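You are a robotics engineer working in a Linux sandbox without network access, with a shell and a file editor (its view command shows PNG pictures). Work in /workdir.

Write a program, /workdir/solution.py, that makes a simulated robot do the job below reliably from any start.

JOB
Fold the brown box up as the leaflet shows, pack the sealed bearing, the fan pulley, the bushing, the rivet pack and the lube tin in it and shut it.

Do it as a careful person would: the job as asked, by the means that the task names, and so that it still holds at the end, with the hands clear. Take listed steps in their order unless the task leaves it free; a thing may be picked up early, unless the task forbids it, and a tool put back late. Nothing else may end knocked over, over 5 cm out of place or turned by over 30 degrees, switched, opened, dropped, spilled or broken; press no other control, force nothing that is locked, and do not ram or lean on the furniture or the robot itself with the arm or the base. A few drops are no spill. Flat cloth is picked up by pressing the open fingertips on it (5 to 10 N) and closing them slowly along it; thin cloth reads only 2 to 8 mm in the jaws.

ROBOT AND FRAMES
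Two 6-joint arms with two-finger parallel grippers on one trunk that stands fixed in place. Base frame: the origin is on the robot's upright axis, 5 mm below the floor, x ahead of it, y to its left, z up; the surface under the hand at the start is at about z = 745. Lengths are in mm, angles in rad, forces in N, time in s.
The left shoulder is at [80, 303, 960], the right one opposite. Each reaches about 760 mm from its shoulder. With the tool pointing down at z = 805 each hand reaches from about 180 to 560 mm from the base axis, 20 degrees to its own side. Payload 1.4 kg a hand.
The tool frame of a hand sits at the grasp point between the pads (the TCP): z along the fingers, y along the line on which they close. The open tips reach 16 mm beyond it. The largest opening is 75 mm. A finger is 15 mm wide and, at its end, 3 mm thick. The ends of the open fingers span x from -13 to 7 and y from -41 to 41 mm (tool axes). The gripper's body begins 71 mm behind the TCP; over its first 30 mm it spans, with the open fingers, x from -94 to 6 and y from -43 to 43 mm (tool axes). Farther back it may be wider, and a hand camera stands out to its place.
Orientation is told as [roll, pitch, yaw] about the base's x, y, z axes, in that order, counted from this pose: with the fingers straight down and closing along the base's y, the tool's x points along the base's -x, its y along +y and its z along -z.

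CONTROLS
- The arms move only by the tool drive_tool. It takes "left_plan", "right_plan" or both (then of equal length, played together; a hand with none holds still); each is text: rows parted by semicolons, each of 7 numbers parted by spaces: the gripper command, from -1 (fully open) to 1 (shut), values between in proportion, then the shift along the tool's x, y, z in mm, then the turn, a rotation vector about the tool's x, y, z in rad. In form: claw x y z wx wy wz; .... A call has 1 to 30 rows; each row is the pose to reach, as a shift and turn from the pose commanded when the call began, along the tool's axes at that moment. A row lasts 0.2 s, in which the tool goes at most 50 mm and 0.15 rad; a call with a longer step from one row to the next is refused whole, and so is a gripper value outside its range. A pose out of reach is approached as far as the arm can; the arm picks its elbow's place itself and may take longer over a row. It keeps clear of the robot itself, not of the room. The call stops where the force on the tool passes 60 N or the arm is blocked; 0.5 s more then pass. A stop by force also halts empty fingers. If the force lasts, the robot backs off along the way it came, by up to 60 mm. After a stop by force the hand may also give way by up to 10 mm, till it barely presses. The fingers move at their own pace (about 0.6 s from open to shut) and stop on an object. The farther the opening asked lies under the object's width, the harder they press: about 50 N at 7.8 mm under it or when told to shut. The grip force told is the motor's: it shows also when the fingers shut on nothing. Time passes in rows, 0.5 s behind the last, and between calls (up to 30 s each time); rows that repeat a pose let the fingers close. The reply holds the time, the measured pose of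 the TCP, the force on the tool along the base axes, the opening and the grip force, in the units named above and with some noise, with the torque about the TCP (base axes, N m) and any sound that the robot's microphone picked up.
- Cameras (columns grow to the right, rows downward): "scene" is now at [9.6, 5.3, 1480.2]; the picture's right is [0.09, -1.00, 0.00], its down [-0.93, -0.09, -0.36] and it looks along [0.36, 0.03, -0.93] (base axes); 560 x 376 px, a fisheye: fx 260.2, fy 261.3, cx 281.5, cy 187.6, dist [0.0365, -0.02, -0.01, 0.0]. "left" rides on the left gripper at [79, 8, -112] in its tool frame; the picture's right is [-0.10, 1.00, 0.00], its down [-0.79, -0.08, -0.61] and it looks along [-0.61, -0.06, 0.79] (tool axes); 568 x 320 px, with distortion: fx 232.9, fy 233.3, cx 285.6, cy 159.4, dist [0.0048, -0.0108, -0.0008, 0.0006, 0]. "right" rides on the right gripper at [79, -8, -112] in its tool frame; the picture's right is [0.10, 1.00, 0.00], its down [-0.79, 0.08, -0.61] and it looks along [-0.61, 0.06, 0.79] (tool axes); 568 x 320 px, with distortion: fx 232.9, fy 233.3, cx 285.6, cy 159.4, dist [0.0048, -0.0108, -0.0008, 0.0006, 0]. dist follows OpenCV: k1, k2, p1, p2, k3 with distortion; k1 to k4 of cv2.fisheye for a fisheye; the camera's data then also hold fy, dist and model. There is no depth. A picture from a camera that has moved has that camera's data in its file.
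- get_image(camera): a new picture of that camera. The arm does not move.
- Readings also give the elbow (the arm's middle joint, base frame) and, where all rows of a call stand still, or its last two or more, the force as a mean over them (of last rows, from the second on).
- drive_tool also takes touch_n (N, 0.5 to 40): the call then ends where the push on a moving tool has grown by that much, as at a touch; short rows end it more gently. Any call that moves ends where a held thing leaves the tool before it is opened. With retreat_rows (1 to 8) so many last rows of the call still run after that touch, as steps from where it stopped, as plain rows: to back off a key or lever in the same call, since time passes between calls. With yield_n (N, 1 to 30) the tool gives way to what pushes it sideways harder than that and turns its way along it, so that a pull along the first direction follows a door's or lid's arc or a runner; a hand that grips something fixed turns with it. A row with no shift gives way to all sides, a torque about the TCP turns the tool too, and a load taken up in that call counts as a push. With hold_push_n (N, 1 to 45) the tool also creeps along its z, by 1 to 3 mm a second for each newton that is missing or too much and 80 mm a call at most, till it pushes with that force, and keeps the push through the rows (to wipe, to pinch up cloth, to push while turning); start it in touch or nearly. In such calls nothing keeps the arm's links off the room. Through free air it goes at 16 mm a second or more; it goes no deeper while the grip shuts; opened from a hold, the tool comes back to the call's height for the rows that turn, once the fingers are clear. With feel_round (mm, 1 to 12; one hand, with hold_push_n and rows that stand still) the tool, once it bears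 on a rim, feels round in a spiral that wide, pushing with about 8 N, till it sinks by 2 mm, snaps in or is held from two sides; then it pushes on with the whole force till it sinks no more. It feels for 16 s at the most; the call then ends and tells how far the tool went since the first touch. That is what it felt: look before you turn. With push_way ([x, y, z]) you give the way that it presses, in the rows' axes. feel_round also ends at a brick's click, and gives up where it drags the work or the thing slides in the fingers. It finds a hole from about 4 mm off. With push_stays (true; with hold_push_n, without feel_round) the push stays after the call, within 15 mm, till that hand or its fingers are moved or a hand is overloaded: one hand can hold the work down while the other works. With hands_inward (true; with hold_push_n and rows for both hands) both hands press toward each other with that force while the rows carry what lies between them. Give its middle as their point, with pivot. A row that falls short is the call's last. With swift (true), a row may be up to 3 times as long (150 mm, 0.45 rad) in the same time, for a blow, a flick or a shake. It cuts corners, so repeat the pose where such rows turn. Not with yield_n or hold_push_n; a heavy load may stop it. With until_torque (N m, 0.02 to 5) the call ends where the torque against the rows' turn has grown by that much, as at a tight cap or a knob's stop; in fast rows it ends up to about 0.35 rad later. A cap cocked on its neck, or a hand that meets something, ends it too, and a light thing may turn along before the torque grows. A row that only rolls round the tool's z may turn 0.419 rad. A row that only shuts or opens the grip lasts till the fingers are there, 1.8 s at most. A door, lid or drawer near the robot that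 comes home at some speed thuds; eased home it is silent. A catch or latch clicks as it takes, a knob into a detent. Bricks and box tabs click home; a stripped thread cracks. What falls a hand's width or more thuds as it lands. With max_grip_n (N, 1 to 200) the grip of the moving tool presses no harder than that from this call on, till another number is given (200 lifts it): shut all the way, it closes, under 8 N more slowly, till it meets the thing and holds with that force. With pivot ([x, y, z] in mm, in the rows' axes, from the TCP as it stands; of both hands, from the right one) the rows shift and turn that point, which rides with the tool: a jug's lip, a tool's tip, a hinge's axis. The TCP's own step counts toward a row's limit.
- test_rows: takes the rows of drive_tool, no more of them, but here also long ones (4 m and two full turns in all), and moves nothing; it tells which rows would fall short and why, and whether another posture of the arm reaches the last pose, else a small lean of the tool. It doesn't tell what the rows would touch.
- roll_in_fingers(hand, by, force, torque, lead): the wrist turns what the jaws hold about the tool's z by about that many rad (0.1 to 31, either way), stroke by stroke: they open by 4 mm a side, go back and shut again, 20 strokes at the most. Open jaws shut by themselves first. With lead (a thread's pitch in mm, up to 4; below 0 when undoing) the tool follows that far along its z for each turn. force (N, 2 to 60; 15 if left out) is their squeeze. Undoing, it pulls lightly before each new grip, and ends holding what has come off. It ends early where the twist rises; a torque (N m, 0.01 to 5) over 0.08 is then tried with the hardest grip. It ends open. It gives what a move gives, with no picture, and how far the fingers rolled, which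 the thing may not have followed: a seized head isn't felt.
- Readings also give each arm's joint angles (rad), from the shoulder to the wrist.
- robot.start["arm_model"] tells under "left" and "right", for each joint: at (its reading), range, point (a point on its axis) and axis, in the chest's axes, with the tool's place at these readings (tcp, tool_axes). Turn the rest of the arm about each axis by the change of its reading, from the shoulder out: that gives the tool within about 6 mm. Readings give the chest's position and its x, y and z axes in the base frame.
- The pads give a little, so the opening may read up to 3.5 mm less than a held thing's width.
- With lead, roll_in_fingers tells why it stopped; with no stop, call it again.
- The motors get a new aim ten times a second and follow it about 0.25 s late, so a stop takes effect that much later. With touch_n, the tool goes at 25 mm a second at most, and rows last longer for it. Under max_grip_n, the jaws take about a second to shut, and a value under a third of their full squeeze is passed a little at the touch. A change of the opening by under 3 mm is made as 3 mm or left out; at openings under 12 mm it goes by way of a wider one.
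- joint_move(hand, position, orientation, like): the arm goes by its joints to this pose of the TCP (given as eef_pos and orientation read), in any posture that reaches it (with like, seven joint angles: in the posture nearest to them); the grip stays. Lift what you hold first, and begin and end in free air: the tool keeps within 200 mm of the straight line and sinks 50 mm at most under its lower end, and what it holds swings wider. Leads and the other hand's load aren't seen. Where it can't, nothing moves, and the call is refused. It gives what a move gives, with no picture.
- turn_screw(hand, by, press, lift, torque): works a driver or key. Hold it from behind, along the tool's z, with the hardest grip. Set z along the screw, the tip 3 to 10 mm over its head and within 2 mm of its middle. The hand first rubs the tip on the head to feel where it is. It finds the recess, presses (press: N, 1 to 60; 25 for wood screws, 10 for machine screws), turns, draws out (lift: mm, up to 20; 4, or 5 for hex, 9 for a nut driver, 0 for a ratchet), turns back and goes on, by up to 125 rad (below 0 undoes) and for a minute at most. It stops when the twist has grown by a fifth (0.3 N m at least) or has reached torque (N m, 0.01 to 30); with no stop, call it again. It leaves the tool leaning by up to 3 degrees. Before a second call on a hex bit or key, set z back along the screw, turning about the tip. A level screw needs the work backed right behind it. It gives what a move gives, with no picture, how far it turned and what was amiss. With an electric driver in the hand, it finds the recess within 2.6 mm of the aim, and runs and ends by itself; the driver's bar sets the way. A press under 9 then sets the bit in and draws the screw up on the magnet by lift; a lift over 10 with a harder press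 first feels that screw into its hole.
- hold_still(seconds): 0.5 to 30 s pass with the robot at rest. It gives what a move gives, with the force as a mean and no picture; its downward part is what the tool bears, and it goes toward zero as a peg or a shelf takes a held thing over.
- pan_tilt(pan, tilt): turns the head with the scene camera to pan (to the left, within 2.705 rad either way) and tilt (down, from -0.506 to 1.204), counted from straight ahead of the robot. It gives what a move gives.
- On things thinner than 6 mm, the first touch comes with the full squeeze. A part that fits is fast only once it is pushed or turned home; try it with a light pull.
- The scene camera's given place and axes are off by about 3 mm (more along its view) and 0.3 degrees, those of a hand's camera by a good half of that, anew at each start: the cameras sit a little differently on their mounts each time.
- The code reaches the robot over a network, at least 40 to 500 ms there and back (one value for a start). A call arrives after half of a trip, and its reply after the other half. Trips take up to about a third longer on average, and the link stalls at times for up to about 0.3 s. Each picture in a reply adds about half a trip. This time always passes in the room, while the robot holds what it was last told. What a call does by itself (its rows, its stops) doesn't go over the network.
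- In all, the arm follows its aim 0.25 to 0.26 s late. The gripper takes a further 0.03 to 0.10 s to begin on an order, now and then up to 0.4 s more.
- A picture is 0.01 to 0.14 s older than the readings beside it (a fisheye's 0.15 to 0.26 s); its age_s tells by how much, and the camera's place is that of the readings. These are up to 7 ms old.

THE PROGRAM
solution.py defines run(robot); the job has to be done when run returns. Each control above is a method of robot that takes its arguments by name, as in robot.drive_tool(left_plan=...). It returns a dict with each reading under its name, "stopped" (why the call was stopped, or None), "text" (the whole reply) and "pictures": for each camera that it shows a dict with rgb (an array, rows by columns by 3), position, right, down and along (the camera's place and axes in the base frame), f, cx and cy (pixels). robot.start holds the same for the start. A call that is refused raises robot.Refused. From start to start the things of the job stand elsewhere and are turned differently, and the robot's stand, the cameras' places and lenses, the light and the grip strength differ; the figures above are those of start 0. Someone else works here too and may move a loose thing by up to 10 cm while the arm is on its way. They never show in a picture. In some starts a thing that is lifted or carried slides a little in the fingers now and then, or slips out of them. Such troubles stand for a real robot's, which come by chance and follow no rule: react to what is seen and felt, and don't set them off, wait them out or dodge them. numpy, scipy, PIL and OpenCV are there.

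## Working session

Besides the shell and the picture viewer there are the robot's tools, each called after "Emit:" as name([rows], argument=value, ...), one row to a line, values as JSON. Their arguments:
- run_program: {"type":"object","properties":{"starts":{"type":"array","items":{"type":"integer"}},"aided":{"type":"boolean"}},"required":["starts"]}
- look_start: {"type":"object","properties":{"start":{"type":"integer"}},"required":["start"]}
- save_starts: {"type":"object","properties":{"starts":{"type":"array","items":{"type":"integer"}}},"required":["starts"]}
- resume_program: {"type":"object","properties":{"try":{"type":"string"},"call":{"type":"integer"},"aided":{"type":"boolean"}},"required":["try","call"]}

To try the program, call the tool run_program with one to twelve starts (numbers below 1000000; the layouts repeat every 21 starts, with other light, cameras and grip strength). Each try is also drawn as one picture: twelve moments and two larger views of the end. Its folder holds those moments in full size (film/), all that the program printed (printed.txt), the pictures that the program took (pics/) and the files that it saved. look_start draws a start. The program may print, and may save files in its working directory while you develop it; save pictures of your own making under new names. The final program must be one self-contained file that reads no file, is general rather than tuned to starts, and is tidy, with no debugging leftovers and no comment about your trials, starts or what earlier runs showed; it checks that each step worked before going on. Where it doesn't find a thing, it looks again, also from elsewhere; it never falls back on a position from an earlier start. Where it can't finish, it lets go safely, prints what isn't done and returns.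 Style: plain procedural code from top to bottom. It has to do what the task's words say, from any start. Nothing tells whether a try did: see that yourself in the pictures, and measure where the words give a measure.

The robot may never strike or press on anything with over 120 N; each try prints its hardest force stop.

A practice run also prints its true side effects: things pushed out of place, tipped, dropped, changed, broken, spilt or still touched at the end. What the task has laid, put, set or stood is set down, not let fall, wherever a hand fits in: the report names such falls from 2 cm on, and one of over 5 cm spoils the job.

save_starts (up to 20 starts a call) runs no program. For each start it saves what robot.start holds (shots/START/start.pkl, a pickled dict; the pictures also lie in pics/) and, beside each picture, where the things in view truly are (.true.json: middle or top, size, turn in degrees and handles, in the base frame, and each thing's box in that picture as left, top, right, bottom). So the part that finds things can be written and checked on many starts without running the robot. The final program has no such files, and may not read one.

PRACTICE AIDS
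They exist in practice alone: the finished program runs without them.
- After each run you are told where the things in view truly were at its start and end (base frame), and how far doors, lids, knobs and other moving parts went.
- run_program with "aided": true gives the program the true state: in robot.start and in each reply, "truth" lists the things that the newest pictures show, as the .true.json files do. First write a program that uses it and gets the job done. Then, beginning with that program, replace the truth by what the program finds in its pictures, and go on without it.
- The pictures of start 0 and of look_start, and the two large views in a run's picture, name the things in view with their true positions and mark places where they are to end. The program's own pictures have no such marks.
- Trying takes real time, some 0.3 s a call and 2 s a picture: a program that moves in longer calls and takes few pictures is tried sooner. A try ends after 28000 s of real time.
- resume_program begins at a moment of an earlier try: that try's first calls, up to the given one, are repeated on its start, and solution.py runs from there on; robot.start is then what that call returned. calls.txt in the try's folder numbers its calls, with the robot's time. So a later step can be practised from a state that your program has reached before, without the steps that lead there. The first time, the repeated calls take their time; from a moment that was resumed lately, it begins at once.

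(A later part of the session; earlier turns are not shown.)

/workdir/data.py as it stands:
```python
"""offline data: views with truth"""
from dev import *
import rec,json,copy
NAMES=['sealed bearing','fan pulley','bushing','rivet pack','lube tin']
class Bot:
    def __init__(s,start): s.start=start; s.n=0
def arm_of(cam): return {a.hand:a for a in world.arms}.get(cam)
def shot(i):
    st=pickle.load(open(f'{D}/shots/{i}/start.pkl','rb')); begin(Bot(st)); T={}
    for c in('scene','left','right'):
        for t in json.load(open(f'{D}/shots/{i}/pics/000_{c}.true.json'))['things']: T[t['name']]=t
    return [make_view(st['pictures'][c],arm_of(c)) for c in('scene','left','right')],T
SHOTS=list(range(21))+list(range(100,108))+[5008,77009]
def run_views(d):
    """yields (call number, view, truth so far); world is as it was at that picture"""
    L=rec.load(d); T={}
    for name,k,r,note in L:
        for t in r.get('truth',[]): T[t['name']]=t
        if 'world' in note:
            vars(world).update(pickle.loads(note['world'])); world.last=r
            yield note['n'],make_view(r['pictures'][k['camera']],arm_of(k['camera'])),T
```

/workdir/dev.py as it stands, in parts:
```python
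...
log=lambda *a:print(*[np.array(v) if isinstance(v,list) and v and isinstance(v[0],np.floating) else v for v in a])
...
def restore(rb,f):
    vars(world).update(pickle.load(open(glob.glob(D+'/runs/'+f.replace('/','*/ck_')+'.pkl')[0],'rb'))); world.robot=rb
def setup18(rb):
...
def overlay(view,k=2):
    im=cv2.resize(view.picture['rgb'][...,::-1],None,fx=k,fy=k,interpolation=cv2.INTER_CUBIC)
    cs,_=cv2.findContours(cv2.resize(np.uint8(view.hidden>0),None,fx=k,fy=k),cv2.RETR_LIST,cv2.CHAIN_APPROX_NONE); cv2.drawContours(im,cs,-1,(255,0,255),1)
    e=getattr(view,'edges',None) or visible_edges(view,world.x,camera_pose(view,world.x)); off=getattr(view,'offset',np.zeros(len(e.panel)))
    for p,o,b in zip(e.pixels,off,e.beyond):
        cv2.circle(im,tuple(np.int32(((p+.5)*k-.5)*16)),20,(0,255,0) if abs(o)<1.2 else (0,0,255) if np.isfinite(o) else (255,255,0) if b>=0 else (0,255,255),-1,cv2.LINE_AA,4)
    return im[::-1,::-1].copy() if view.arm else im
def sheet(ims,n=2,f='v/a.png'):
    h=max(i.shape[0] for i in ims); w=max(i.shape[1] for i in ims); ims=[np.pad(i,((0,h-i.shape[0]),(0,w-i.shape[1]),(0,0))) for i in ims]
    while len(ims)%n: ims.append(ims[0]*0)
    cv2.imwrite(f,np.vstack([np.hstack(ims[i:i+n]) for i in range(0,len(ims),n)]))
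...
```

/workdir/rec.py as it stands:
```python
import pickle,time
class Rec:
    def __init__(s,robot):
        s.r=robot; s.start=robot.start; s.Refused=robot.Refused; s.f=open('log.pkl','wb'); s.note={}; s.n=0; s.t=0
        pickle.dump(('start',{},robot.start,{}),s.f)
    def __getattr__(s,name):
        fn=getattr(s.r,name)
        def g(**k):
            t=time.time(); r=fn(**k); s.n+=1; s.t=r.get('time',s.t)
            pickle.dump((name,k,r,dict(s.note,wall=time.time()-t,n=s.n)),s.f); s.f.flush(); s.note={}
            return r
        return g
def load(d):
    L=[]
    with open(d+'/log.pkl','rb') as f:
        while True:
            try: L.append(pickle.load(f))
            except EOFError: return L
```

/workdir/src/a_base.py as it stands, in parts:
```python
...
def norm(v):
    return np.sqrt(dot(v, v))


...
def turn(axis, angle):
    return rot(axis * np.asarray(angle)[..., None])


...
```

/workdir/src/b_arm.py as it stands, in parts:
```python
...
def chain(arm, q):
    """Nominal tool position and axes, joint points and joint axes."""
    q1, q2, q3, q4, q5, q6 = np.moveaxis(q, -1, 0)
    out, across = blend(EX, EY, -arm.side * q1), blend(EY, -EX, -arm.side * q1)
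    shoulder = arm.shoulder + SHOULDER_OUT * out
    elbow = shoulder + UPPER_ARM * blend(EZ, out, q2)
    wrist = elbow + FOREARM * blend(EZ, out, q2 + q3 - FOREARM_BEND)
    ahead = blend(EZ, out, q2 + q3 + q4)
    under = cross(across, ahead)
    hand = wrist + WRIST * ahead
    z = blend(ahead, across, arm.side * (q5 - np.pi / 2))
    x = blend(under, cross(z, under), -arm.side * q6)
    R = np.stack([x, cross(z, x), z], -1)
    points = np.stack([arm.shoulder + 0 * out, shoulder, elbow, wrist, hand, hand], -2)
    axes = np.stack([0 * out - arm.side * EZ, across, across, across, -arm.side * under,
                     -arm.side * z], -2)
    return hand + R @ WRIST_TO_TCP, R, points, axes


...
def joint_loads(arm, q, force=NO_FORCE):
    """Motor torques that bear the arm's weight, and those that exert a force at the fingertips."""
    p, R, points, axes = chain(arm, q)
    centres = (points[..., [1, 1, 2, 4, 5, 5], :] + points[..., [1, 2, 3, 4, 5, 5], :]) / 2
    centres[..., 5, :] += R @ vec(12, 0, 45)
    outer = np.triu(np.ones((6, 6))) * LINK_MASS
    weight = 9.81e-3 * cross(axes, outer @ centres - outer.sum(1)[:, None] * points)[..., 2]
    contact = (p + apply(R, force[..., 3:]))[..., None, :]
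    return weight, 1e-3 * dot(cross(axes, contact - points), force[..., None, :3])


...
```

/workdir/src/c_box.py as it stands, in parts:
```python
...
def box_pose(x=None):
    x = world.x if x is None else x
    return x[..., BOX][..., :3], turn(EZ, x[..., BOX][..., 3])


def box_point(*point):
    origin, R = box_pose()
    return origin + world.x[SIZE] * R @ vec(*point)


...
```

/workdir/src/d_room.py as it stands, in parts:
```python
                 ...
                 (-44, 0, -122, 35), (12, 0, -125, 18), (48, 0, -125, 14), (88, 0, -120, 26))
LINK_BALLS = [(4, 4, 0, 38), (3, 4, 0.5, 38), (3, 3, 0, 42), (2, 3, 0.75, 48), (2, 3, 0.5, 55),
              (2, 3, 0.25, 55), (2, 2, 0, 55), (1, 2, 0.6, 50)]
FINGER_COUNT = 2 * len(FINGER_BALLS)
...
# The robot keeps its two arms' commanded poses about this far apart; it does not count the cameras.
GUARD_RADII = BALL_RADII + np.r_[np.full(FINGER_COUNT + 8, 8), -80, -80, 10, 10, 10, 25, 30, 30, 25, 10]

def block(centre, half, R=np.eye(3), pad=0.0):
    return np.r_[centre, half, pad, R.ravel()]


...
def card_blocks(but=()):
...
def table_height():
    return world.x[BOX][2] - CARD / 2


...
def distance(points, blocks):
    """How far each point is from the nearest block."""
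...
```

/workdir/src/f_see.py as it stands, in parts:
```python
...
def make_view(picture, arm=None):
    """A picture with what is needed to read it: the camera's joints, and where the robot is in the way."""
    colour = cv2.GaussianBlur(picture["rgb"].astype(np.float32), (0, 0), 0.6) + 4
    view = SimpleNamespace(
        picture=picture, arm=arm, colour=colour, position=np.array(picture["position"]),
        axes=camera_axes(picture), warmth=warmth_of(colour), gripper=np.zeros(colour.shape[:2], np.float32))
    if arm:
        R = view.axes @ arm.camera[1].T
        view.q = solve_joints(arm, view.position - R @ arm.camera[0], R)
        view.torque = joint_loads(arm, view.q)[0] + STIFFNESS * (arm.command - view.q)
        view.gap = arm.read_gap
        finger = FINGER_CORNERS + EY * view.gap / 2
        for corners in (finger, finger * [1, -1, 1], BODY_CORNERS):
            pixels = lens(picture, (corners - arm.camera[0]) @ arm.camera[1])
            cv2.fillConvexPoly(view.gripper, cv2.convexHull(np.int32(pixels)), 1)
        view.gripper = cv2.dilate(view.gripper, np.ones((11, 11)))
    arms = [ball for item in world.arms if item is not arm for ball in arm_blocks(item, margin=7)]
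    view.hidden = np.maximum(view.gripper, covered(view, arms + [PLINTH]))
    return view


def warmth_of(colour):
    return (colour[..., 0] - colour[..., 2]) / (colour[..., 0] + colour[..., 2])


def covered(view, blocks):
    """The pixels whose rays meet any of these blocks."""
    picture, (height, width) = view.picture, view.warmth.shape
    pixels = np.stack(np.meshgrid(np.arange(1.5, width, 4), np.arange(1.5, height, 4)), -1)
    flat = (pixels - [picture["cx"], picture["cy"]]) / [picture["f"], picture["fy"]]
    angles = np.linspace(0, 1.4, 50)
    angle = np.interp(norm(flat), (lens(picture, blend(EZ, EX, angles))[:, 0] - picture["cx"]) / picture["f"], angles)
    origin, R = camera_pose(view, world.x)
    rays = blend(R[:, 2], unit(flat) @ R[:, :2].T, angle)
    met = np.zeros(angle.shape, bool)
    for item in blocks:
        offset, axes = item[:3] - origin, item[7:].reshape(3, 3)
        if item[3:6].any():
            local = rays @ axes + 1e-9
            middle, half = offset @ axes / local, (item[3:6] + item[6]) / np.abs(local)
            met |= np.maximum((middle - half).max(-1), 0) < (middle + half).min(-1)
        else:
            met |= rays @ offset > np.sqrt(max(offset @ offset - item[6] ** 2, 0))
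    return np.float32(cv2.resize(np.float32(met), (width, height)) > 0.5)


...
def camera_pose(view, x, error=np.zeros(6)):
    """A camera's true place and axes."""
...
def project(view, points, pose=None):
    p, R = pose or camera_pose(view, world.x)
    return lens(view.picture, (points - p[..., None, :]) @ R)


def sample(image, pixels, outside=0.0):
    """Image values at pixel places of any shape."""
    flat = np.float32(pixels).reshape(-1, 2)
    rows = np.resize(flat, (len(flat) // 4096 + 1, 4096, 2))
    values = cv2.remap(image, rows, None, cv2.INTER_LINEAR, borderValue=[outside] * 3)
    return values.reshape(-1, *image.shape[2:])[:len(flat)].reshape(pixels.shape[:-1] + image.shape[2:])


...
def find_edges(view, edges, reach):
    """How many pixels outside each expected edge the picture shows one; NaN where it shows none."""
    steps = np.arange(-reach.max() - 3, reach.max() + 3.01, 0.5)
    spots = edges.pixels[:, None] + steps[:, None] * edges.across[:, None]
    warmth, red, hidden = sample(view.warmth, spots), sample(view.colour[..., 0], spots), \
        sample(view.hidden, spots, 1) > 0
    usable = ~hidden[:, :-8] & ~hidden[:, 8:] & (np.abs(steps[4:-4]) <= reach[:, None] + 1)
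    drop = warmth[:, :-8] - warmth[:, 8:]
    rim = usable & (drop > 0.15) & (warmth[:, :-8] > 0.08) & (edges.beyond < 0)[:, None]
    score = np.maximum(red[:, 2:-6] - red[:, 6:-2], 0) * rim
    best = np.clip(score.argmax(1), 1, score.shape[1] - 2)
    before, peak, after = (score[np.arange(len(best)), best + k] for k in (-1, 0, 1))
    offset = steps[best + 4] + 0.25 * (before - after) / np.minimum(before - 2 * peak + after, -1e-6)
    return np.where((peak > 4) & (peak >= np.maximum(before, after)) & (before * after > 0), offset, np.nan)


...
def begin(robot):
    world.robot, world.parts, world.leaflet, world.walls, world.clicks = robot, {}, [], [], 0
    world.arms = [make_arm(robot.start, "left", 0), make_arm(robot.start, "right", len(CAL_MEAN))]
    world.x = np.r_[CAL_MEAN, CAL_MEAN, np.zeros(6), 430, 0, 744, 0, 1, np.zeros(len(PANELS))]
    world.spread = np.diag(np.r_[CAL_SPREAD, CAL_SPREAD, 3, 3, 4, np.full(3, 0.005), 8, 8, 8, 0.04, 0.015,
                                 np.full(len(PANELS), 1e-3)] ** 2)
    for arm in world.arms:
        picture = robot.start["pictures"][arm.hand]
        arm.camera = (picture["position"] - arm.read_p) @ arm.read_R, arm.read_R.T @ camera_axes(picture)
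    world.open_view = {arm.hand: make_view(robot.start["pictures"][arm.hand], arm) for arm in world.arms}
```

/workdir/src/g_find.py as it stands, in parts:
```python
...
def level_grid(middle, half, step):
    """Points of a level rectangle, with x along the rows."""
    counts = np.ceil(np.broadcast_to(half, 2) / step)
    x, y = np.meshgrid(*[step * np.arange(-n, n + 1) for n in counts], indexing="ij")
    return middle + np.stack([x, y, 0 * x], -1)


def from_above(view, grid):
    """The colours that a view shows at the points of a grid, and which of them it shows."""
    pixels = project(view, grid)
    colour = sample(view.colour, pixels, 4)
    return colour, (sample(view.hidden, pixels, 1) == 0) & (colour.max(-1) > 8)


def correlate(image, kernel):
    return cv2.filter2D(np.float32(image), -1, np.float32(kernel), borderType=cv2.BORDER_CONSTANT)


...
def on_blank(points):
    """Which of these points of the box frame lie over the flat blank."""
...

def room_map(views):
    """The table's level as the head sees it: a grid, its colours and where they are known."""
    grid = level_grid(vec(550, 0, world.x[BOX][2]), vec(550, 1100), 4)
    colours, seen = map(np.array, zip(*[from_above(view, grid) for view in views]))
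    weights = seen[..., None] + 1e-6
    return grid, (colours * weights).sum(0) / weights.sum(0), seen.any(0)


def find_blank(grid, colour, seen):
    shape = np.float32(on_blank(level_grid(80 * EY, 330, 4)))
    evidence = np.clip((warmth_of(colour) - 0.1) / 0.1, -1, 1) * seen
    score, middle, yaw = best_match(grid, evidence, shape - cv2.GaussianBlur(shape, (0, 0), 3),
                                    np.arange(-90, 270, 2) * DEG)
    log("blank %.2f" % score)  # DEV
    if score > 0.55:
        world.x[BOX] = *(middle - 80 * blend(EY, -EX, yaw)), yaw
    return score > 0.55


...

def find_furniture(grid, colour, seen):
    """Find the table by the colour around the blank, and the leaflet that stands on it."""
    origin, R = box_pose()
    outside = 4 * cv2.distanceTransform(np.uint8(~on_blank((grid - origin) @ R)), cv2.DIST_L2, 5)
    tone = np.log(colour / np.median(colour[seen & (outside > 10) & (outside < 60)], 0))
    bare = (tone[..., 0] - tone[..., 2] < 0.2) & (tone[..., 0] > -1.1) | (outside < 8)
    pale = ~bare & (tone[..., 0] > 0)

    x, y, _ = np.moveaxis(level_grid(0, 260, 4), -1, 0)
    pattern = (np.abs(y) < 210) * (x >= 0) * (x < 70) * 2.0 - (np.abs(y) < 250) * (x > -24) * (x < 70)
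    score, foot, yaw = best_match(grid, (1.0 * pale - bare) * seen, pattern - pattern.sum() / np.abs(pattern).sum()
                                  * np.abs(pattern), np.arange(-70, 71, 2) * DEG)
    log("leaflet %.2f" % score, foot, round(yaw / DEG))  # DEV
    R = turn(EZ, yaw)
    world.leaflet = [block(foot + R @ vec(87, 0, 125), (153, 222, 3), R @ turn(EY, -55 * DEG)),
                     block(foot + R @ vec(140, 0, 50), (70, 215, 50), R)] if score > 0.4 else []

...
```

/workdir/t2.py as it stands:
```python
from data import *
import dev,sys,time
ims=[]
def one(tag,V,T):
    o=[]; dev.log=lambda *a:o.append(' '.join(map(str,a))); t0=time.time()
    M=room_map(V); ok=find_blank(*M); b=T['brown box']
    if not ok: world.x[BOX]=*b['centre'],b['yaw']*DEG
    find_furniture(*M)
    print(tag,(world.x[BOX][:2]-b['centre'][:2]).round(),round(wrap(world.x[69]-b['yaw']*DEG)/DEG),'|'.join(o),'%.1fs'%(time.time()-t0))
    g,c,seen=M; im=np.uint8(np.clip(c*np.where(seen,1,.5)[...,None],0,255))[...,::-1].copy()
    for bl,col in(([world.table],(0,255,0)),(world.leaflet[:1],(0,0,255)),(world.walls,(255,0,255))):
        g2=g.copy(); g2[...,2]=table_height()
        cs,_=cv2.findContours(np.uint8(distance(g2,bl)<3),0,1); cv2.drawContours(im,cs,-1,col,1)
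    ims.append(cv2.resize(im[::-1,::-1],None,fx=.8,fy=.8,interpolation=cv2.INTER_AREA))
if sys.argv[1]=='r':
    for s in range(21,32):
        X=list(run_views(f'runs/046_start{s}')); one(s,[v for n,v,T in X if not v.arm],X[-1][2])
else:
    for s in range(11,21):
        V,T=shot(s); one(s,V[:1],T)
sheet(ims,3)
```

View /workdir/v/a.png

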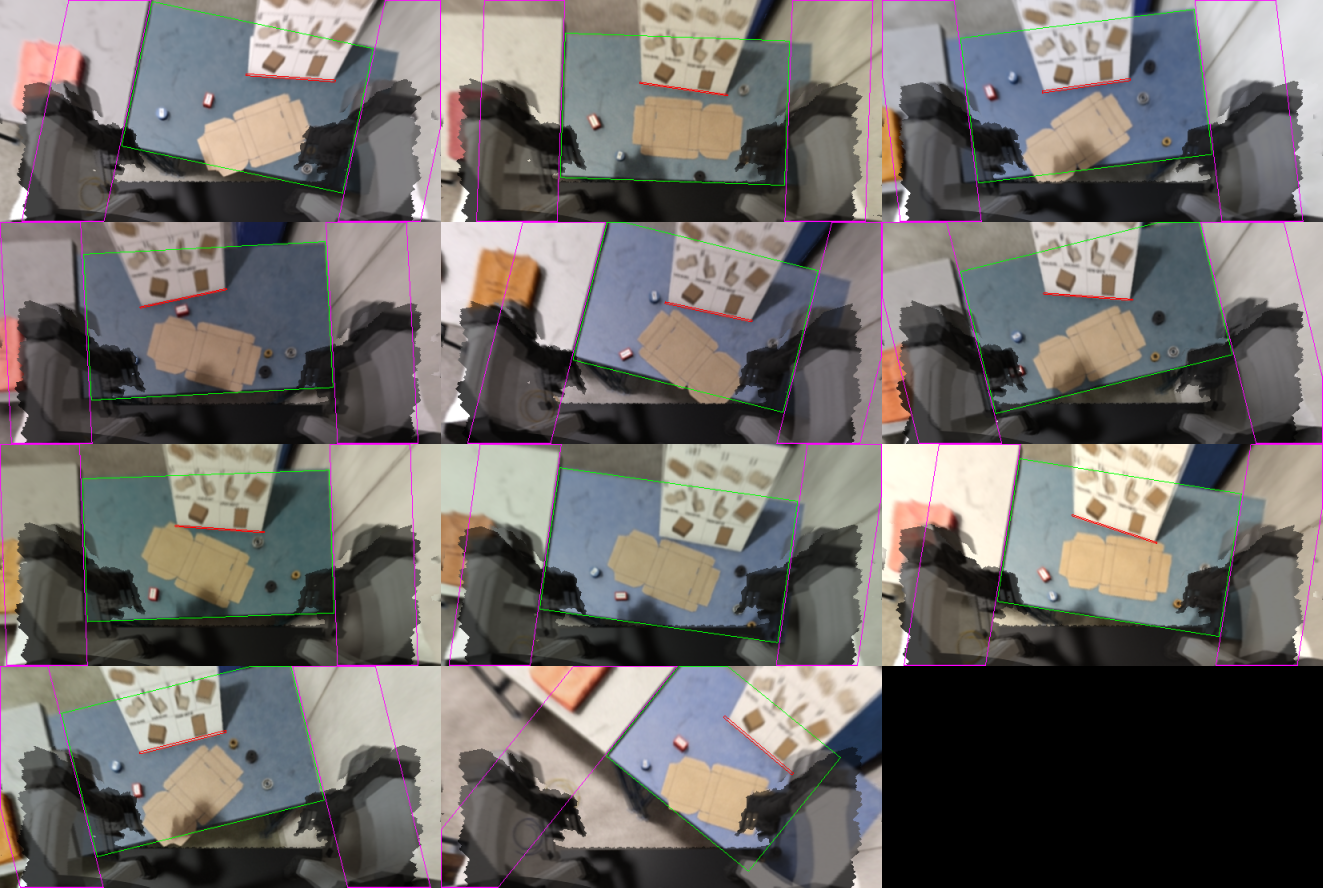

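```bash
cd /workdir && python - <<'E'
s=open('src/b_arm.py').read()
s=s.replace("shoulder, elbow, wrist, hand, hand], -2)","shoulder, elbow, wrist, hand - 58 * under, hand], -2)")
s=s.replace("[1, 1, 2, 4, 5, 5], :] + points[..., [1, 2, 3, 4, 5, 5]","[1, 1, 2, 5, 5, 5], :] + points[..., [1, 2, 3, 5, 5, 5]")
open('src/b_arm.py','w').write(s)
s=open('src/d_room.py').read()
s=s.replace('''LINK_BALLS = [(4, 4, 0, 38), (3, 4, 0.5, 38), (3, 3, 0, 42), (2, 3, 0.75, 48), (2, 3, 0.5, 55),
              (2, 3, 0.25, 55), (2, 2, 0, 55), (1, 2, 0.6, 50)]''','''LINK_BALLS = [(5, 5, 0, 38), (4, 4, 0, 38), (3, 4, 0.5, 40), (3, 3, 0, 42), (2, 3, 0.75, 48), (2, 3, 0.5, 55),
              (2, 3, 0.25, 55), (2, 2, 0, 55), (1, 2, 0.6, 50)]''').replace("-80, -80, 10, 10, 10, 25","-80, -80, 10, 0, 0, 10, 25")
open('src/d_room.py','w').write(s)
E
cat > t3.py <<'E'
from data import *
rows=[];ims=[]
for i in SHOTS:
    V,T=shot(i); b=T['brown box']; world.x[BOX]=*b['centre'],b['yaw']*DEG
    g=level_grid(box_point(0,80,0),400,6); o,R=box_pose(); ins=np.uint8(on_blank((g-o)@R))
    inn=cv2.erode(ins,np.ones((11,11)))>0; out=(cv2.dilate(ins,np.ones((31,31)))>0)&(cv2.dilate(ins,np.ones((11,11)))==0)
    for v in V:
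        c,seen=from_above(v,g)
        if (seen&inn).sum()>150 and (seen&out).sum()>150:
            w=warmth_of(c); rows.append((v.arm is None,np.median(w[seen&inn]),np.median(w[seen&out]),*np.median(c[seen&inn],0),*np.median(c[seen&out],0)))
    if i in(1,5,12,18): ims.append(overlay(V[0],1.5)[100:520,60:800])
r=np.array(rows); np.set_printoptions(precision=2)
for k in(1,0):
    q=r[r[:,0]==k]; print(len(q),[np.percentile(a,[0,10,50,90,100]) for a in(q[:,1],q[:,2],q[:,1]-q[:,2])],np.median(q[:,3:],0))
sheet(ims)
E
sed -i 's/p+.5)\*k-.5)\*16)),20/p+.5)*k-.5)*16)),12/' dev.py; rm v/a.png; python t3.py
```

```text
31 [array([0.11, 0.13, 0.2 , 0.25, 0.29]), array([-0.25, -0.16, -0.11, -0.06,  0.  ]), array([0.14, 0.26, 0.3 , 0.36, 0.38])] [193.22 166.83 129.39 102.07 118.12 139.93]
62 [array([0.1 , 0.14, 0.2 , 0.25, 0.31]), array([-0.17, -0.16, -0.1 ,  0.  ,  0.12]), array([0.14, 0.22, 0.29, 0.34, 0.37])] [196.38 164.94 129.9  116.35 128.16 145.78]
```

View /workdir/v/a.png

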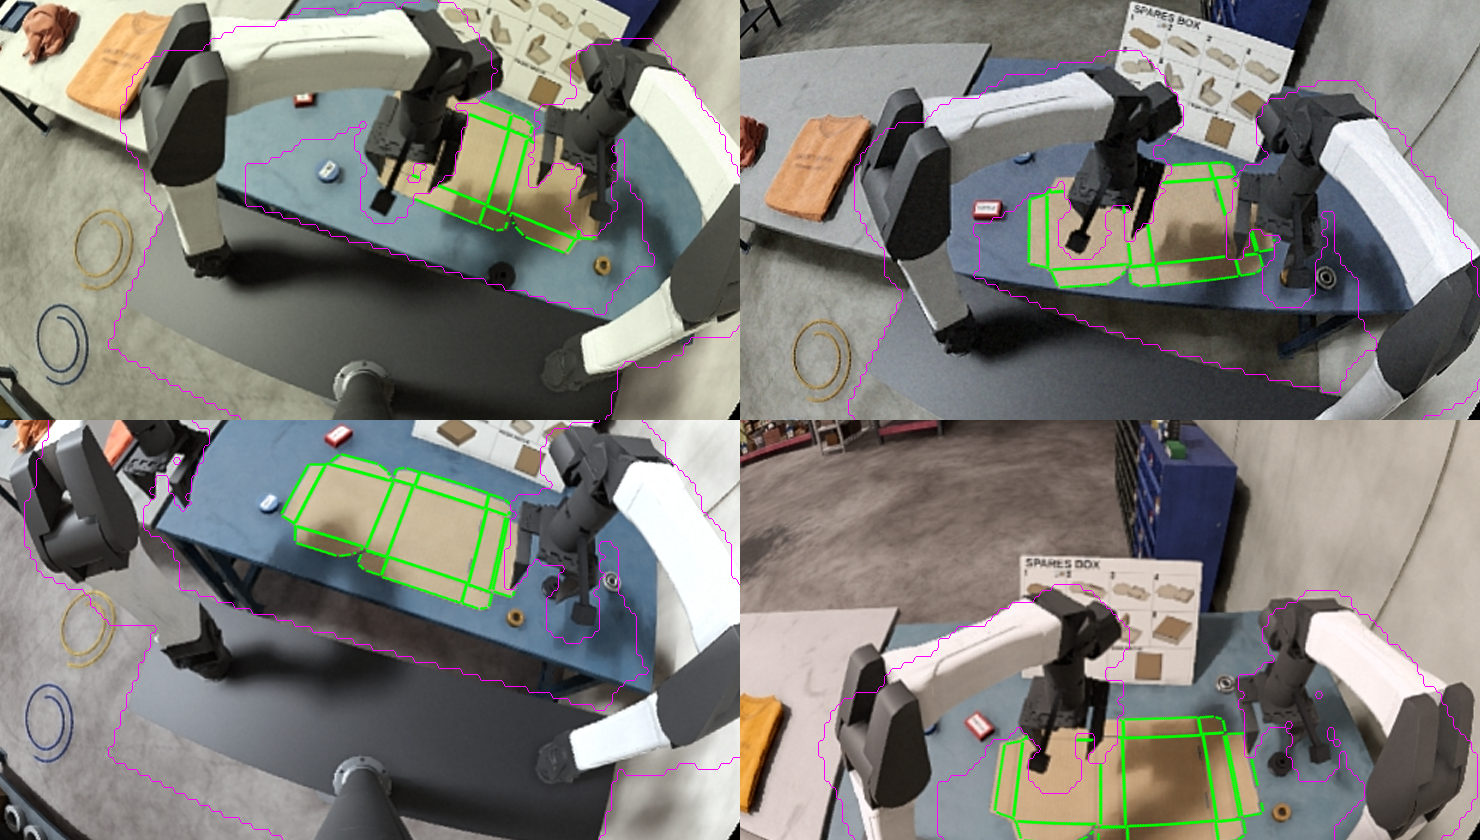

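```bash
cd /workdir && python - <<'E'
s=open('src/f_see.py').read()
s=s.replace('''    view.hidden = np.maximum(view.gripper, covered(view, arms + [PLINTH]))
    return view
''','''    view.hidden = np.maximum(view.gripper, covered(view, arms + [PLINTH]))
    view.over_table = (covered(view, [world.table]) > view.hidden) & (covered(view, world.leaflet) == 0)
    bare = view.over_table & (covered(view, card_blocks()) == 0)
    camera = arm or world
    if bare.sum() > 3000:
        camera.table_warmth = np.percentile(view.warmth[bare], 35)
    view.warmth -= camera.table_warmth
    return view
''')
s=s.replace("(drop > 0.15) & (warmth[:, :-8] > 0.08)","(drop > 0.13) & (warmth[:, :-8] > 0.18)")
s=s.replace('''    for arm in world.arms:
        picture = robot.start["pictures"][arm.hand]
''','''    world.table, world.table_warmth = block((600, 0, table_height()), (300, 500, 0.1)), -0.1
    for arm in world.arms:
        picture, arm.table_warmth = robot.start["pictures"][arm.hand], -0.1
''')
s=s.replace('''warmth=warmth_of(colour), gripper''','''gripper''').replace('''np.float32))
    if arm:
        R = view.axes''','''np.float32),
        warmth=(colour[..., 0] - colour[..., 2]) / (colour[..., 0] + colour[..., 2]))
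    if arm:
        R = view.axes''')
a=s.index('def warmth_of'); b=s.index('def covered'); s=s[:a]+'''def card_votes(warmth):
    """1 for the card's colour and -1 for the table's, from how much warmer than the table it is."""
    return np.clip((warmth - 0.15) / 0.08, -1, 1)


'''+s[b:]
open('src/f_see.py','w').write(s)
s=open('src/g_find.py').read()
a=s.index('def from_above'); b=s.index('def correlate'); s=s[:a]+s[b:]
a=s.index('def room_map'); b=s.index('    score, middle, yaw = best_match')
s=s[:a]+'''def room_map(views):
    """The table's level as the head sees it: a grid, its warmth and redness, and where these are known."""
    grid = level_grid(vec(550, 0, world.x[BOX][2]), vec(550, 1100), 4)
    total = sum(sample(np.dstack([view.warmth, view.colour[..., 0], 1 + 0 * view.warmth])
                       * ((view.hidden == 0) & (view.colour.max(-1) > 8))[..., None], project(view, grid))
                for view in views)
    warmth, red, _ = np.moveaxis(total / np.maximum(total[..., 2:], 0.5), -1, 0)
    return grid, warmth, red, total[..., 2] > 0.5


def find_blank(grid, warmth, _, seen):
    shape = np.float32(on_blank(level_grid(80 * EY, 330, 4)))
    evidence = card_votes(warmth) * seen
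'''+s[b:]
s=s.replace("def find_furniture(grid, colour, seen):","def find_furniture(grid, warmth, red, seen):")
a=s.index('    outside = 4 * cv2'); b=s.index('    x, y, _ = np.moveaxis(level_grid(0, 260')
s=s[:a]+'''    light = red / np.median(red[seen & (np.abs(warmth) < 0.03)])
    bare = (warmth < 0.07) & (light > 0.33) & (light < 1.4) | on_blank((grid - origin) @ R)
    pale = ~bare & (light > 1)

'''+s[b:]
s+='''# ---------------------------------------------------------------- finding the parts

TABLE_COLOUR, CARD_COLOUR = (105, 120, 140), (150, 115, 75)
# Each part's size, the colour of its sides, and the discs or rectangles that make up its top.
PARTS = {
    "sealed bearing": (vec(52, 52, 16), (85, 85, 88), [(52, (165, 165, 165)), (42, (60, 60, 62)),
                                                       (28, (165, 165, 165)), (18, (60, 68, 78))]),
    "fan pulley": (vec(56, 56, 18), (45, 45, 47), [(56, (58, 58, 60)), (10, (30, 30, 32))]),
    "bushing": (vec(38, 38, 17), (110, 85, 40), [(38, (170, 135, 70)), (20, (70, 65, 55))]),
    "rivet pack": (vec(62, 40, 21), (120, 40, 38), [((62, 40), (175, 65, 60)), ((48, 24), (205, 200, 200))]),
    "lube tin": (vec(50, 50, 20), (45, 70, 110), [(50, (85, 120, 170)), ((38, 20), (200, 200, 205))])}


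def features(colour):
    """Brightness and two hues, in which light and colour cast are mere offsets."""
    return np.float32(np.log(colour) @ vec((0.17, 1, 0.7), (0.17, 0, -1.4), (0.17, -1, 0.7)))


def part_pattern(name, yaw, scale, step, slant, ground):
    """How a part looks at the level of its top, seen at a slant, and which pixels belong to it."""
    size, side, layers = PARTS[name]
    grid = level_grid(0, size[0] / 2 + 16 + size[2] * norm(slant), step)[..., :2]
    image, nearest = np.zeros(grid.shape[:2] + (3,)) + ground, np.inf
    for depth, shape, colour in [(depth, layers[0][0], side) for depth in (1, 0.66, 0.33)] \\
            + [(0, *layer) for layer in layers]:
        points = (grid - depth * size[2] * slant) @ turn(EZ, yaw)[:2, :2] / scale
        outside = norm(points) - shape / 2 if np.isscalar(shape) else (np.abs(points) - vec(*shape) / 2).max(-1)
        image += np.clip(0.5 - outside / step, 0, 1)[..., None] * (colour - image)
        nearest = np.minimum(nearest, outside)
    return features(cv2.GaussianBlur(image, (0, 0), 1.2)), nearest < 8


def match_part(view, name, grid, yaws, scales, slant, ground):
    """For each point of a grid, how well a part fits there, and the yaw and scale at which it does."""
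    step, pixels = norm(grid[0, 1] - grid[0, 0]), project(view, grid)
    image, hidden = features(sample(view.colour, pixels, 4)), sample(view.hidden, pixels, 1)
    options, scores = list(product(yaws, scales)), []
    for yaw, scale in options:
        pattern, area = part_pattern(name, yaw, scale, step, slant, ground)
        weights, pattern = area / area.sum(), pattern - pattern[area].mean(0)
        mean, own = correlate(image, weights), dot(pattern, pattern)[area].mean()
        spread = np.maximum(correlate(dot(image, image), weights) - dot(mean, mean), 0.3 * own)
        shared = sum(correlate(image[..., k], weights * pattern[..., k]) for k in range(3))
        scores.append(shared / np.sqrt(spread * own))
    return np.max(scores, 0) * (correlate(hidden, weights) < 0.3), vec(*options)[np.argmax(scores, 0)]


def yaws_of(name, count):
    return [0.0] if np.isscalar(PARTS[name][2][-1][0]) else np.arange(count) * np.pi / count


def find_part(view, name, near, reach, ground=TABLE_COLOUR):
    """The best fit of a part that stands within reach of a point."""
    size = PARTS[name][0]
    top, camera = near + size[2] * EZ, camera_pose(view, world.x)[0]
    fine = np.clip(0.7 * norm(camera - top) / view.picture["f"], 1, 2.5)
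    yaws, scales = yaws_of(name, 9), [1]
    for step, half in ((2.5, reach), (fine, 5)):
        slant = np.clip((camera - top)[:2] / (camera - near)[2], -1.5, 1.5)
        grid = level_grid(top, half + 65, step)
        scores, options = match_part(view, name, grid, yaws, scales, slant, ground)
        best = np.unravel_index(np.argmax(scores - (norm(grid - top) > half)), scores.shape)
        top, (yaw, scale) = grid[best], options[best]
        yaws, scales = yaw + vec(-12, -6, 0, 6, 12) * DEG if len(yaws) > 1 else yaws, (0.93, 1, 1.07)
    return SimpleNamespace(name=name, centre=top - size[2] / 2 * EZ, size=size * [scale, scale, 1], yaw=yaw,
                           score=scores[best])


def scan_table(view, names):
    """Look for parts all over the table; returns the likeliest place of each."""
    grid = level_grid(vec(480, 0, table_height() + 18), vec(440, 900), 3)
    free = (distance(grid - 18 * EZ, [world.table]) < 10) & (sample(covered(view, world.leaflet), project(view, grid)) == 0)
    found = {}
    for name in names:
        scores = match_part(view, name, grid, yaws_of(name, 4), [1], np.zeros(2), TABLE_COLOUR)[0] * free
        tries = []
        for _ in range(2):
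            spot = grid.reshape(-1, 3)[scores.argmax()]
            tries.append(find_part(view, name, spot - 18 * EZ, 14))
            scores *= norm(grid - spot) > 35
        found[name] = max(tries, key=lambda part: part.score)
        found[name].second = min(part.score for part in tries)  # DEV
    return found


'''
open('src/g_find.py','w').write(s)
s=open('data.py').read()
s=s.replace("vars(world).update(pickle.loads(note['world'])); world.last=r","vars(world).update(pickle.loads(note['world'])); world.last=r; patch()")
open('data.py','w').write(s)
s=open('dev.py').read()
s=s.replace("'rb'))); world.robot=rb","'rb'))); world.robot=rb; patch()")
s+='''def patch():
    """older pickles lack the furniture"""
    if hasattr(world,'furniture'):
        old=bool(world.furniture); del world.furniture; R=turn(EZ,0.03)
        world.table=block((540,0,table_height()),(360,620,.1),R) if old else block((600,0,table_height()),(300,500,.1))
        foot=vec(650,30,table_height()); world.walls=[]; world.table_warmth=-.1
        world.leaflet=[block(foot + R @ vec(87, 0, 125), (153, 222, 3), R @ turn(EY, -55 * DEG)),block(foot + R @ vec(140, 0, 50), (70, 215, 50), R)]*old
        for a in world.arms: a.table_warmth=-.1
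'''
open('dev.py','w').write(s)
E
sed -i 's/g,c,seen=M; im=np.uint8(np.clip(c\*/g,w,r,seen=M; c=np.dstack([r,r,r*(1-2*w)]); im=np.uint8(np.clip(c*/' t2.py; python t2.py r; python t2.py s
cat > t3.py <<'E'
from data import *
import dev,time
dev.log=lambda *a:0
def rep(tag,v,T):
    F=scan_table(v,NAMES); o=[]
    for n in NAMES:
        p=F[n]; e=norm(p.centre[:2]-T[n]['centre'][:2]) if n in T else 999
        hid=n in T and sample(v.hidden,project(v,vec(T[n]['centre'])),1)[0]>0
        o.append('%.2f/%.2f %3d%s'%(p.score,p.second,min(e,99),'h' if hid else ' ' if e<20 else '!'))
    print(tag,' | '.join(o))
t0=time.time()
for i in SHOTS:
    V,T=shot(i); b=T['brown box']; world.x[BOX]=*b['centre'],b['yaw']*DEG
    find_furniture(*room_map(V[:1])); world.table[4]+=150; rep('%5d'%i,V[0],T)
print(time.time()-t0)
E
python t3.py
```

```text
21 [0. 0.] 0 blank 0.50|leaflet 0.85 [ 714. -348.  744.] -4|table -12 272 728 -568 1128 2.4s
22 [-4.  5.] 1 blank 0.60|leaflet 0.87 [ 654. -112.  744.] -8|table -3 200 712 -592 1112 2.3s
23 [0. 0.] 0 blank 0.49|leaflet 0.86 [670.  84. 744.] 8|table 8 264 728 -592 1136 2.6s
24 [-2. -2.] 1 blank 0.56|leaflet 0.85 [722. 176. 744.] 12|table 4 256 720 -584 1096 2.5s
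25 [0. 0.] 0 blank 0.49|leaflet 0.77 [ 654. -236.  744.] -12|table -15 296 728 -552 1088 2.6s
26 [5. 1.] 1 blank 0.64|leaflet 0.89 [726.  72. 744.] -4|table 13 280 712 -720 1208 2.8s
27 [-8. -2.] 0 blank 0.61|leaflet 0.81 [674.   0. 744.] -4|table 3 240 712 -584 1184 2.9s
28 [-8.  1.] 1 blank 0.62|leaflet 0.82 [ 602. -196.  744.] -10|table -9 184 712 -512 1160 2.3s
29 [-2.  6.] 0 blank 0.63|leaflet 0.82 [674. -60. 744.] -18|table -9 232 720 -520 1088 2.4s
30 [0. 0.] 0 blank 0.53|leaflet 0.86 [714. 196. 744.] 14|table 14 304 728 -600 1160 2.7s
31 [0. 0.] 0 blank 0.49|leaflet 0.76 [ 706. -484.  744.] -40|table -39 336 720 -288 912 2.9s
11 [0. 0.] 0 blank 0.45|leaflet 0.50 [902.  44. 744.] 58|table 5 296 800 -592 1064 2.6s
12 [-5. -4.] -1 blank 0.57|leaflet 0.75 [738. -80. 744.] -6|table -3 280 712 -552 1216 2.4s
13 [0. 0.] 0 blank 0.49|leaflet 0.54 [634. 124. 744.] 12|table 13 240 736 -600 1040 2.6s
14 [6. 2.] 0 blank 0.66|leaflet 0.88 [758. 100. 744.] -6|table -1 256 728 -568 1216 2.5s
15 [0. 0.] 0 blank 0.26|leaflet 0.58 [634. 948. 744.] 70|table 0 -8 1112 -1104 2208 2.3s
16 [0. 0.] 0 blank 0.52|leaflet 0.56 [ 758. -544.  744.] -70|table 14 288 704 -720 1096 2.5s
17 [0. 0.] 0 blank 0.53|leaflet 0.86 [ 730. -224.  744.] -4|table -12 288 712 -608 1112 2.4s
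18 [-2.  8.] 1 blank 0.56|leaflet 0.52 [ 802. -208.  744.] 70|table 8 136 720 -608 1200 2.4s
19 [0. 0.] 0 blank 0.33|leaflet 0.57 [714. 796. 744.] 54|table -20 -384 1560 -1040 2448 2.5s
20 [-10.   0.] 0 blank 0.60|leaflet 0.86 [ 694. -116.  744.] 16|table 6 256 704 -696 1216 2.5s
    0 0.69/0.54   8  | 0.49/0.45  99h | 0.78/0.45   5  | 0.86/0.19   8  | 0.79/0.29   6 
    1 0.63/0.55  99h | 0.85/0.52   6  | 0.85/0.48   8  | 0.28/0.25  99h | 0.79/0.20   1 
    2 0.40/0.36  99h | 0.50/0.45  99h | 0.39/0.35  99h | 0.84/0.24   4  | 0.81/0.47   4 
    3 0.38/0.35  99! | 0.56/0.40  99h | 0.42/0.37  99h | 0.32/0.24  99h | 0.37/0.17  99h
    4 0.78/0.63  99! | 0.91/0.49   7  | 0.83/0.41   6  | 0.83/0.30   6  | 0.84/0.45   7 
    5 0.63/0.43   6  | 0.54/0.43  99h | 0.43/0.37  95h | 0.27/0.00  99h | 0.48/0.44  99h
    6 0.78/0.60   5  | 0.90/0.59   7  | 0.80/0.50   6  | 0.86/0.34   6  | 0.43/0.37  99h
    7 0.78/0.65   2  | 0.87/0.44   3  | 0.45/0.43  99h | 0.89/0.30   2  | 0.47/0.39  99h
    8 0.56/0.36  99h | 0.53/0.45  12h | 0.78/0.42   1  | 0.27/0.25  99h | 0.38/0.06  99!
    9 0.62/0.60  99! | 0.89/0.52   7  | 0.78/0.34   7  | 0.20/0.00  99! | 0.53/0.19  99h
   10 0.72/0.36   7  | 0.49/0.33  99h | 0.44/0.43  99h | 0.88/0.24   9  | 0.79/0.36  10 
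   11 0.74/0.60   2  | 0.88/0.56   3  | 0.74/0.34   4  | 0.27/0.18  99h | 0.52/0.51  99h
   12 0.64/0.54  11  | 0.48/0.38  99! | 0.84/0.49   5  | 0.88/0.23   7  | 0.82/0.38   7 
   13 0.85/0.57   1  | 0.55/0.55  99! | 0.89/0.47   0  | 0.29/0.28  99h | 0.48/0.40  99h
   14 0.61/0.61  99h | 0.85/0.52   8  | 0.90/0.52   4  | 0.81/0.24   9  | 0.82/0.49   8 
   15 0.67/0.63  99h | 0.89/0.66   2  | 0.83/0.47   4  | 0.29/0.22  99h | 0.38/0.38  99h
   16 0.67/0.66  99! | 0.92/0.62   4  | 0.90/0.47   5  | 0.30/0.28  99! | 0.81/0.45   4 
   17 0.74/0.45   7  | 0.47/0.38  99h | 0.55/0.40  16h | 0.82/0.23   4  | 0.84/0.54   5 
   18 0.62/0.61  99! | 0.91/0.54   7  | 0.88/0.47   8  | 0.28/0.23  99h | 0.45/0.02  99h
   19 0.76/0.67  14  | 0.83/0.68  13  | 0.50/0.43  99h | 0.57/0.29  99h | 0.53/0.37  99h
   20 0.76/0.69   4  | 0.92/0.52   3  | 0.82/0.52   3  | 0.84/0.26   5  | 0.85/0.40   6 
  100 0.67/0.63  99! | 0.93/0.52   9  | 0.86/0.44   7  | 0.78/0.27   2  | 0.82/0.45   3 
  101 0.80/0.70  12  | 0.91/0.66  15  | 0.83/0.58  13  | 0.51/0.24  99h | 0.38/0.29  99h
  102 0.55/0.39  99h | 0.52/0.50  99h | 0.86/0.50   4  | 0.29/0.22  99h | 0.44/0.33  99h
  103 0.73/0.67   2  | 0.93/0.69   2  | 0.80/0.47   3  | 0.80/0.34   6  | 0.43/0.24  99h
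  104 0.77/0.64   6  | 0.93/0.49   8  | 0.80/0.50  10  | 0.84/0.32  11  | 0.85/0.37  10 
  105 0.81/0.68   5  | 0.92/0.49   3  | 0.81/0.39   3  | 0.83/0.22   4  | 0.74/0.46   5 
  106 0.59/0.52  99h | 0.85/0.56  10  | 0.84/0.48   9  | 0.33/0.27  99h | 0.78/0.24  11 
  107 0.80/0.64  11  | 0.90/0.53  12  | 0.87/0.40   7  | 0.83/0.25  15  | 0.82/0.39  17 
 5008 0.68/0.31   8  | 0.46/0.31  99h | 0.35/0.32  99h | 0.88/0.21   9  | 0.80/0.48   5 
77009 0.57/0.36  99h | 0.50/0.42  99h | 0.74/0.43   9  | 0.84/0.27   9  | 0.84/0.38  11 
91.87836074829102
```

```bash
cd /workdir && python - <<'E'
s=open('src/f_see.py').read()
s=s.replace('''    bare = view.over_table & (covered(view, card_blocks()) == 0)
    camera = arm or world
    if bare.sum() > 3000:
        camera.table_warmth = np.percentile(view.warmth[bare], 35)
''','''    bare, camera = view.warmth[view.over_table & (covered(view, card_blocks()) == 0)], arm or world
    if len(bare) > 3000:
        camera.table_warmth = np.median(bare[bare < np.percentile(bare, 10) + 0.08])
''')
open('src/f_see.py','w').write(s)
s=open('src/g_find.py').read()
s=s.replace("0.55","0.38")
open('src/g_find.py','w').write(s)
E
cat > t4.py <<'E'
from data import *
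import dev
dev.log=lambda *a:0
P={n:[] for n in NAMES}
for i in SHOTS:
    V,T=shot(i); b=T['brown box']; world.x[BOX]=*b['centre'],b['yaw']*DEG
    for v,c in zip(V[1:],('left','right')):
        for n in NAMES:
            if n not in T: continue
            c=vec(*T[n]['centre']); c[2]=table_height(); d=v.position-c
            if norm(d[:2])/d[2]>.8 or sample(v.hidden,project(v,c[None]),1)[0]>0: continue
            p=find_part(v,n,c,50)
            if p.score<.6: continue
            g=level_grid(0,40,.5)@turn(EZ,p.yaw).T*p.size[0]/PARTS[n][0][0]+p.centre+EZ*p.size[2]/2
            im=sample(v.colour,project(v,g),4); ring=np.median(im[norm(level_grid(0,40,.5))>42],0)
            P[n].append((im*TABLE_COLOUR/ring,p.score,p.size[0]/T[n]['size'][0]))
out=[]
for n,L in P.items():
    m=np.median([a[0] for a in L],0); out.append(m); r=norm(level_grid(0,40,.5))
    print(n,len(L),np.round(np.percentile([a[1] for a in L],[0,50]),2).tolist(),np.median([a[2] for a in L]).round(2))
    if n in NAMES[:3]: print(' '.join('%d:%d,%d,%d'%(k,*m[np.abs(r-k)<.6].mean(0)) for k in range(2,30,2)))
    else: print(m[50:110,66:94].mean((0,1)),m[60:100,44:52].mean((0,1)))
cv2.imwrite('v/a.png',np.hstack(out)[...,::-1])
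E
rm v/a.png; python t4.py
```

```text
sealed bearing 2 [0.62, 0.69] 1.01
2:29,30,34 4:32,33,37 6:43,42,45 8:66,65,66 10:100,99,101 12:115,114,115 14:96,94,93 16:75,71,69 18:79,75,73 20:104,102,102 22:124,124,126 24:122,124,131 26:104,108,119 28:85,91,106
fan pulley 10 [0.64, 0.78] 0.97
2:13,12,13 4:21,19,19 6:37,34,34 8:49,46,45 10:51,47,47 12:50,47,47 14:44,41,40 16:40,37,37 18:43,40,40 20:45,43,43 22:47,45,47 24:51,50,52 26:56,57,61 28:62,65,73
bushing 8 [0.73, 0.85] 0.95
2:36,35,34 4:38,35,30 6:40,35,25 8:59,46,27 10:97,75,42 12:131,102,53 14:146,113,58 16:147,114,62 18:133,108,70 20:105,90,71 22:83,82,78 24:78,84,89 26:84,93,105 28:91,103,120
rivet pack 3 [0.82, 0.84] 1.01
[202.7 201.  202.4] [165.9  88.7  85.5]
lube tin 5 [0.71, 0.73] 0.97
[180.5 182.5 188.3] [101.8 129.  166.8][ WARN:0@10.930] global loadsave.cpp:1063 imwrite_ Unsupported depth image for selected encoder is fallbacked to CV_8U.
```

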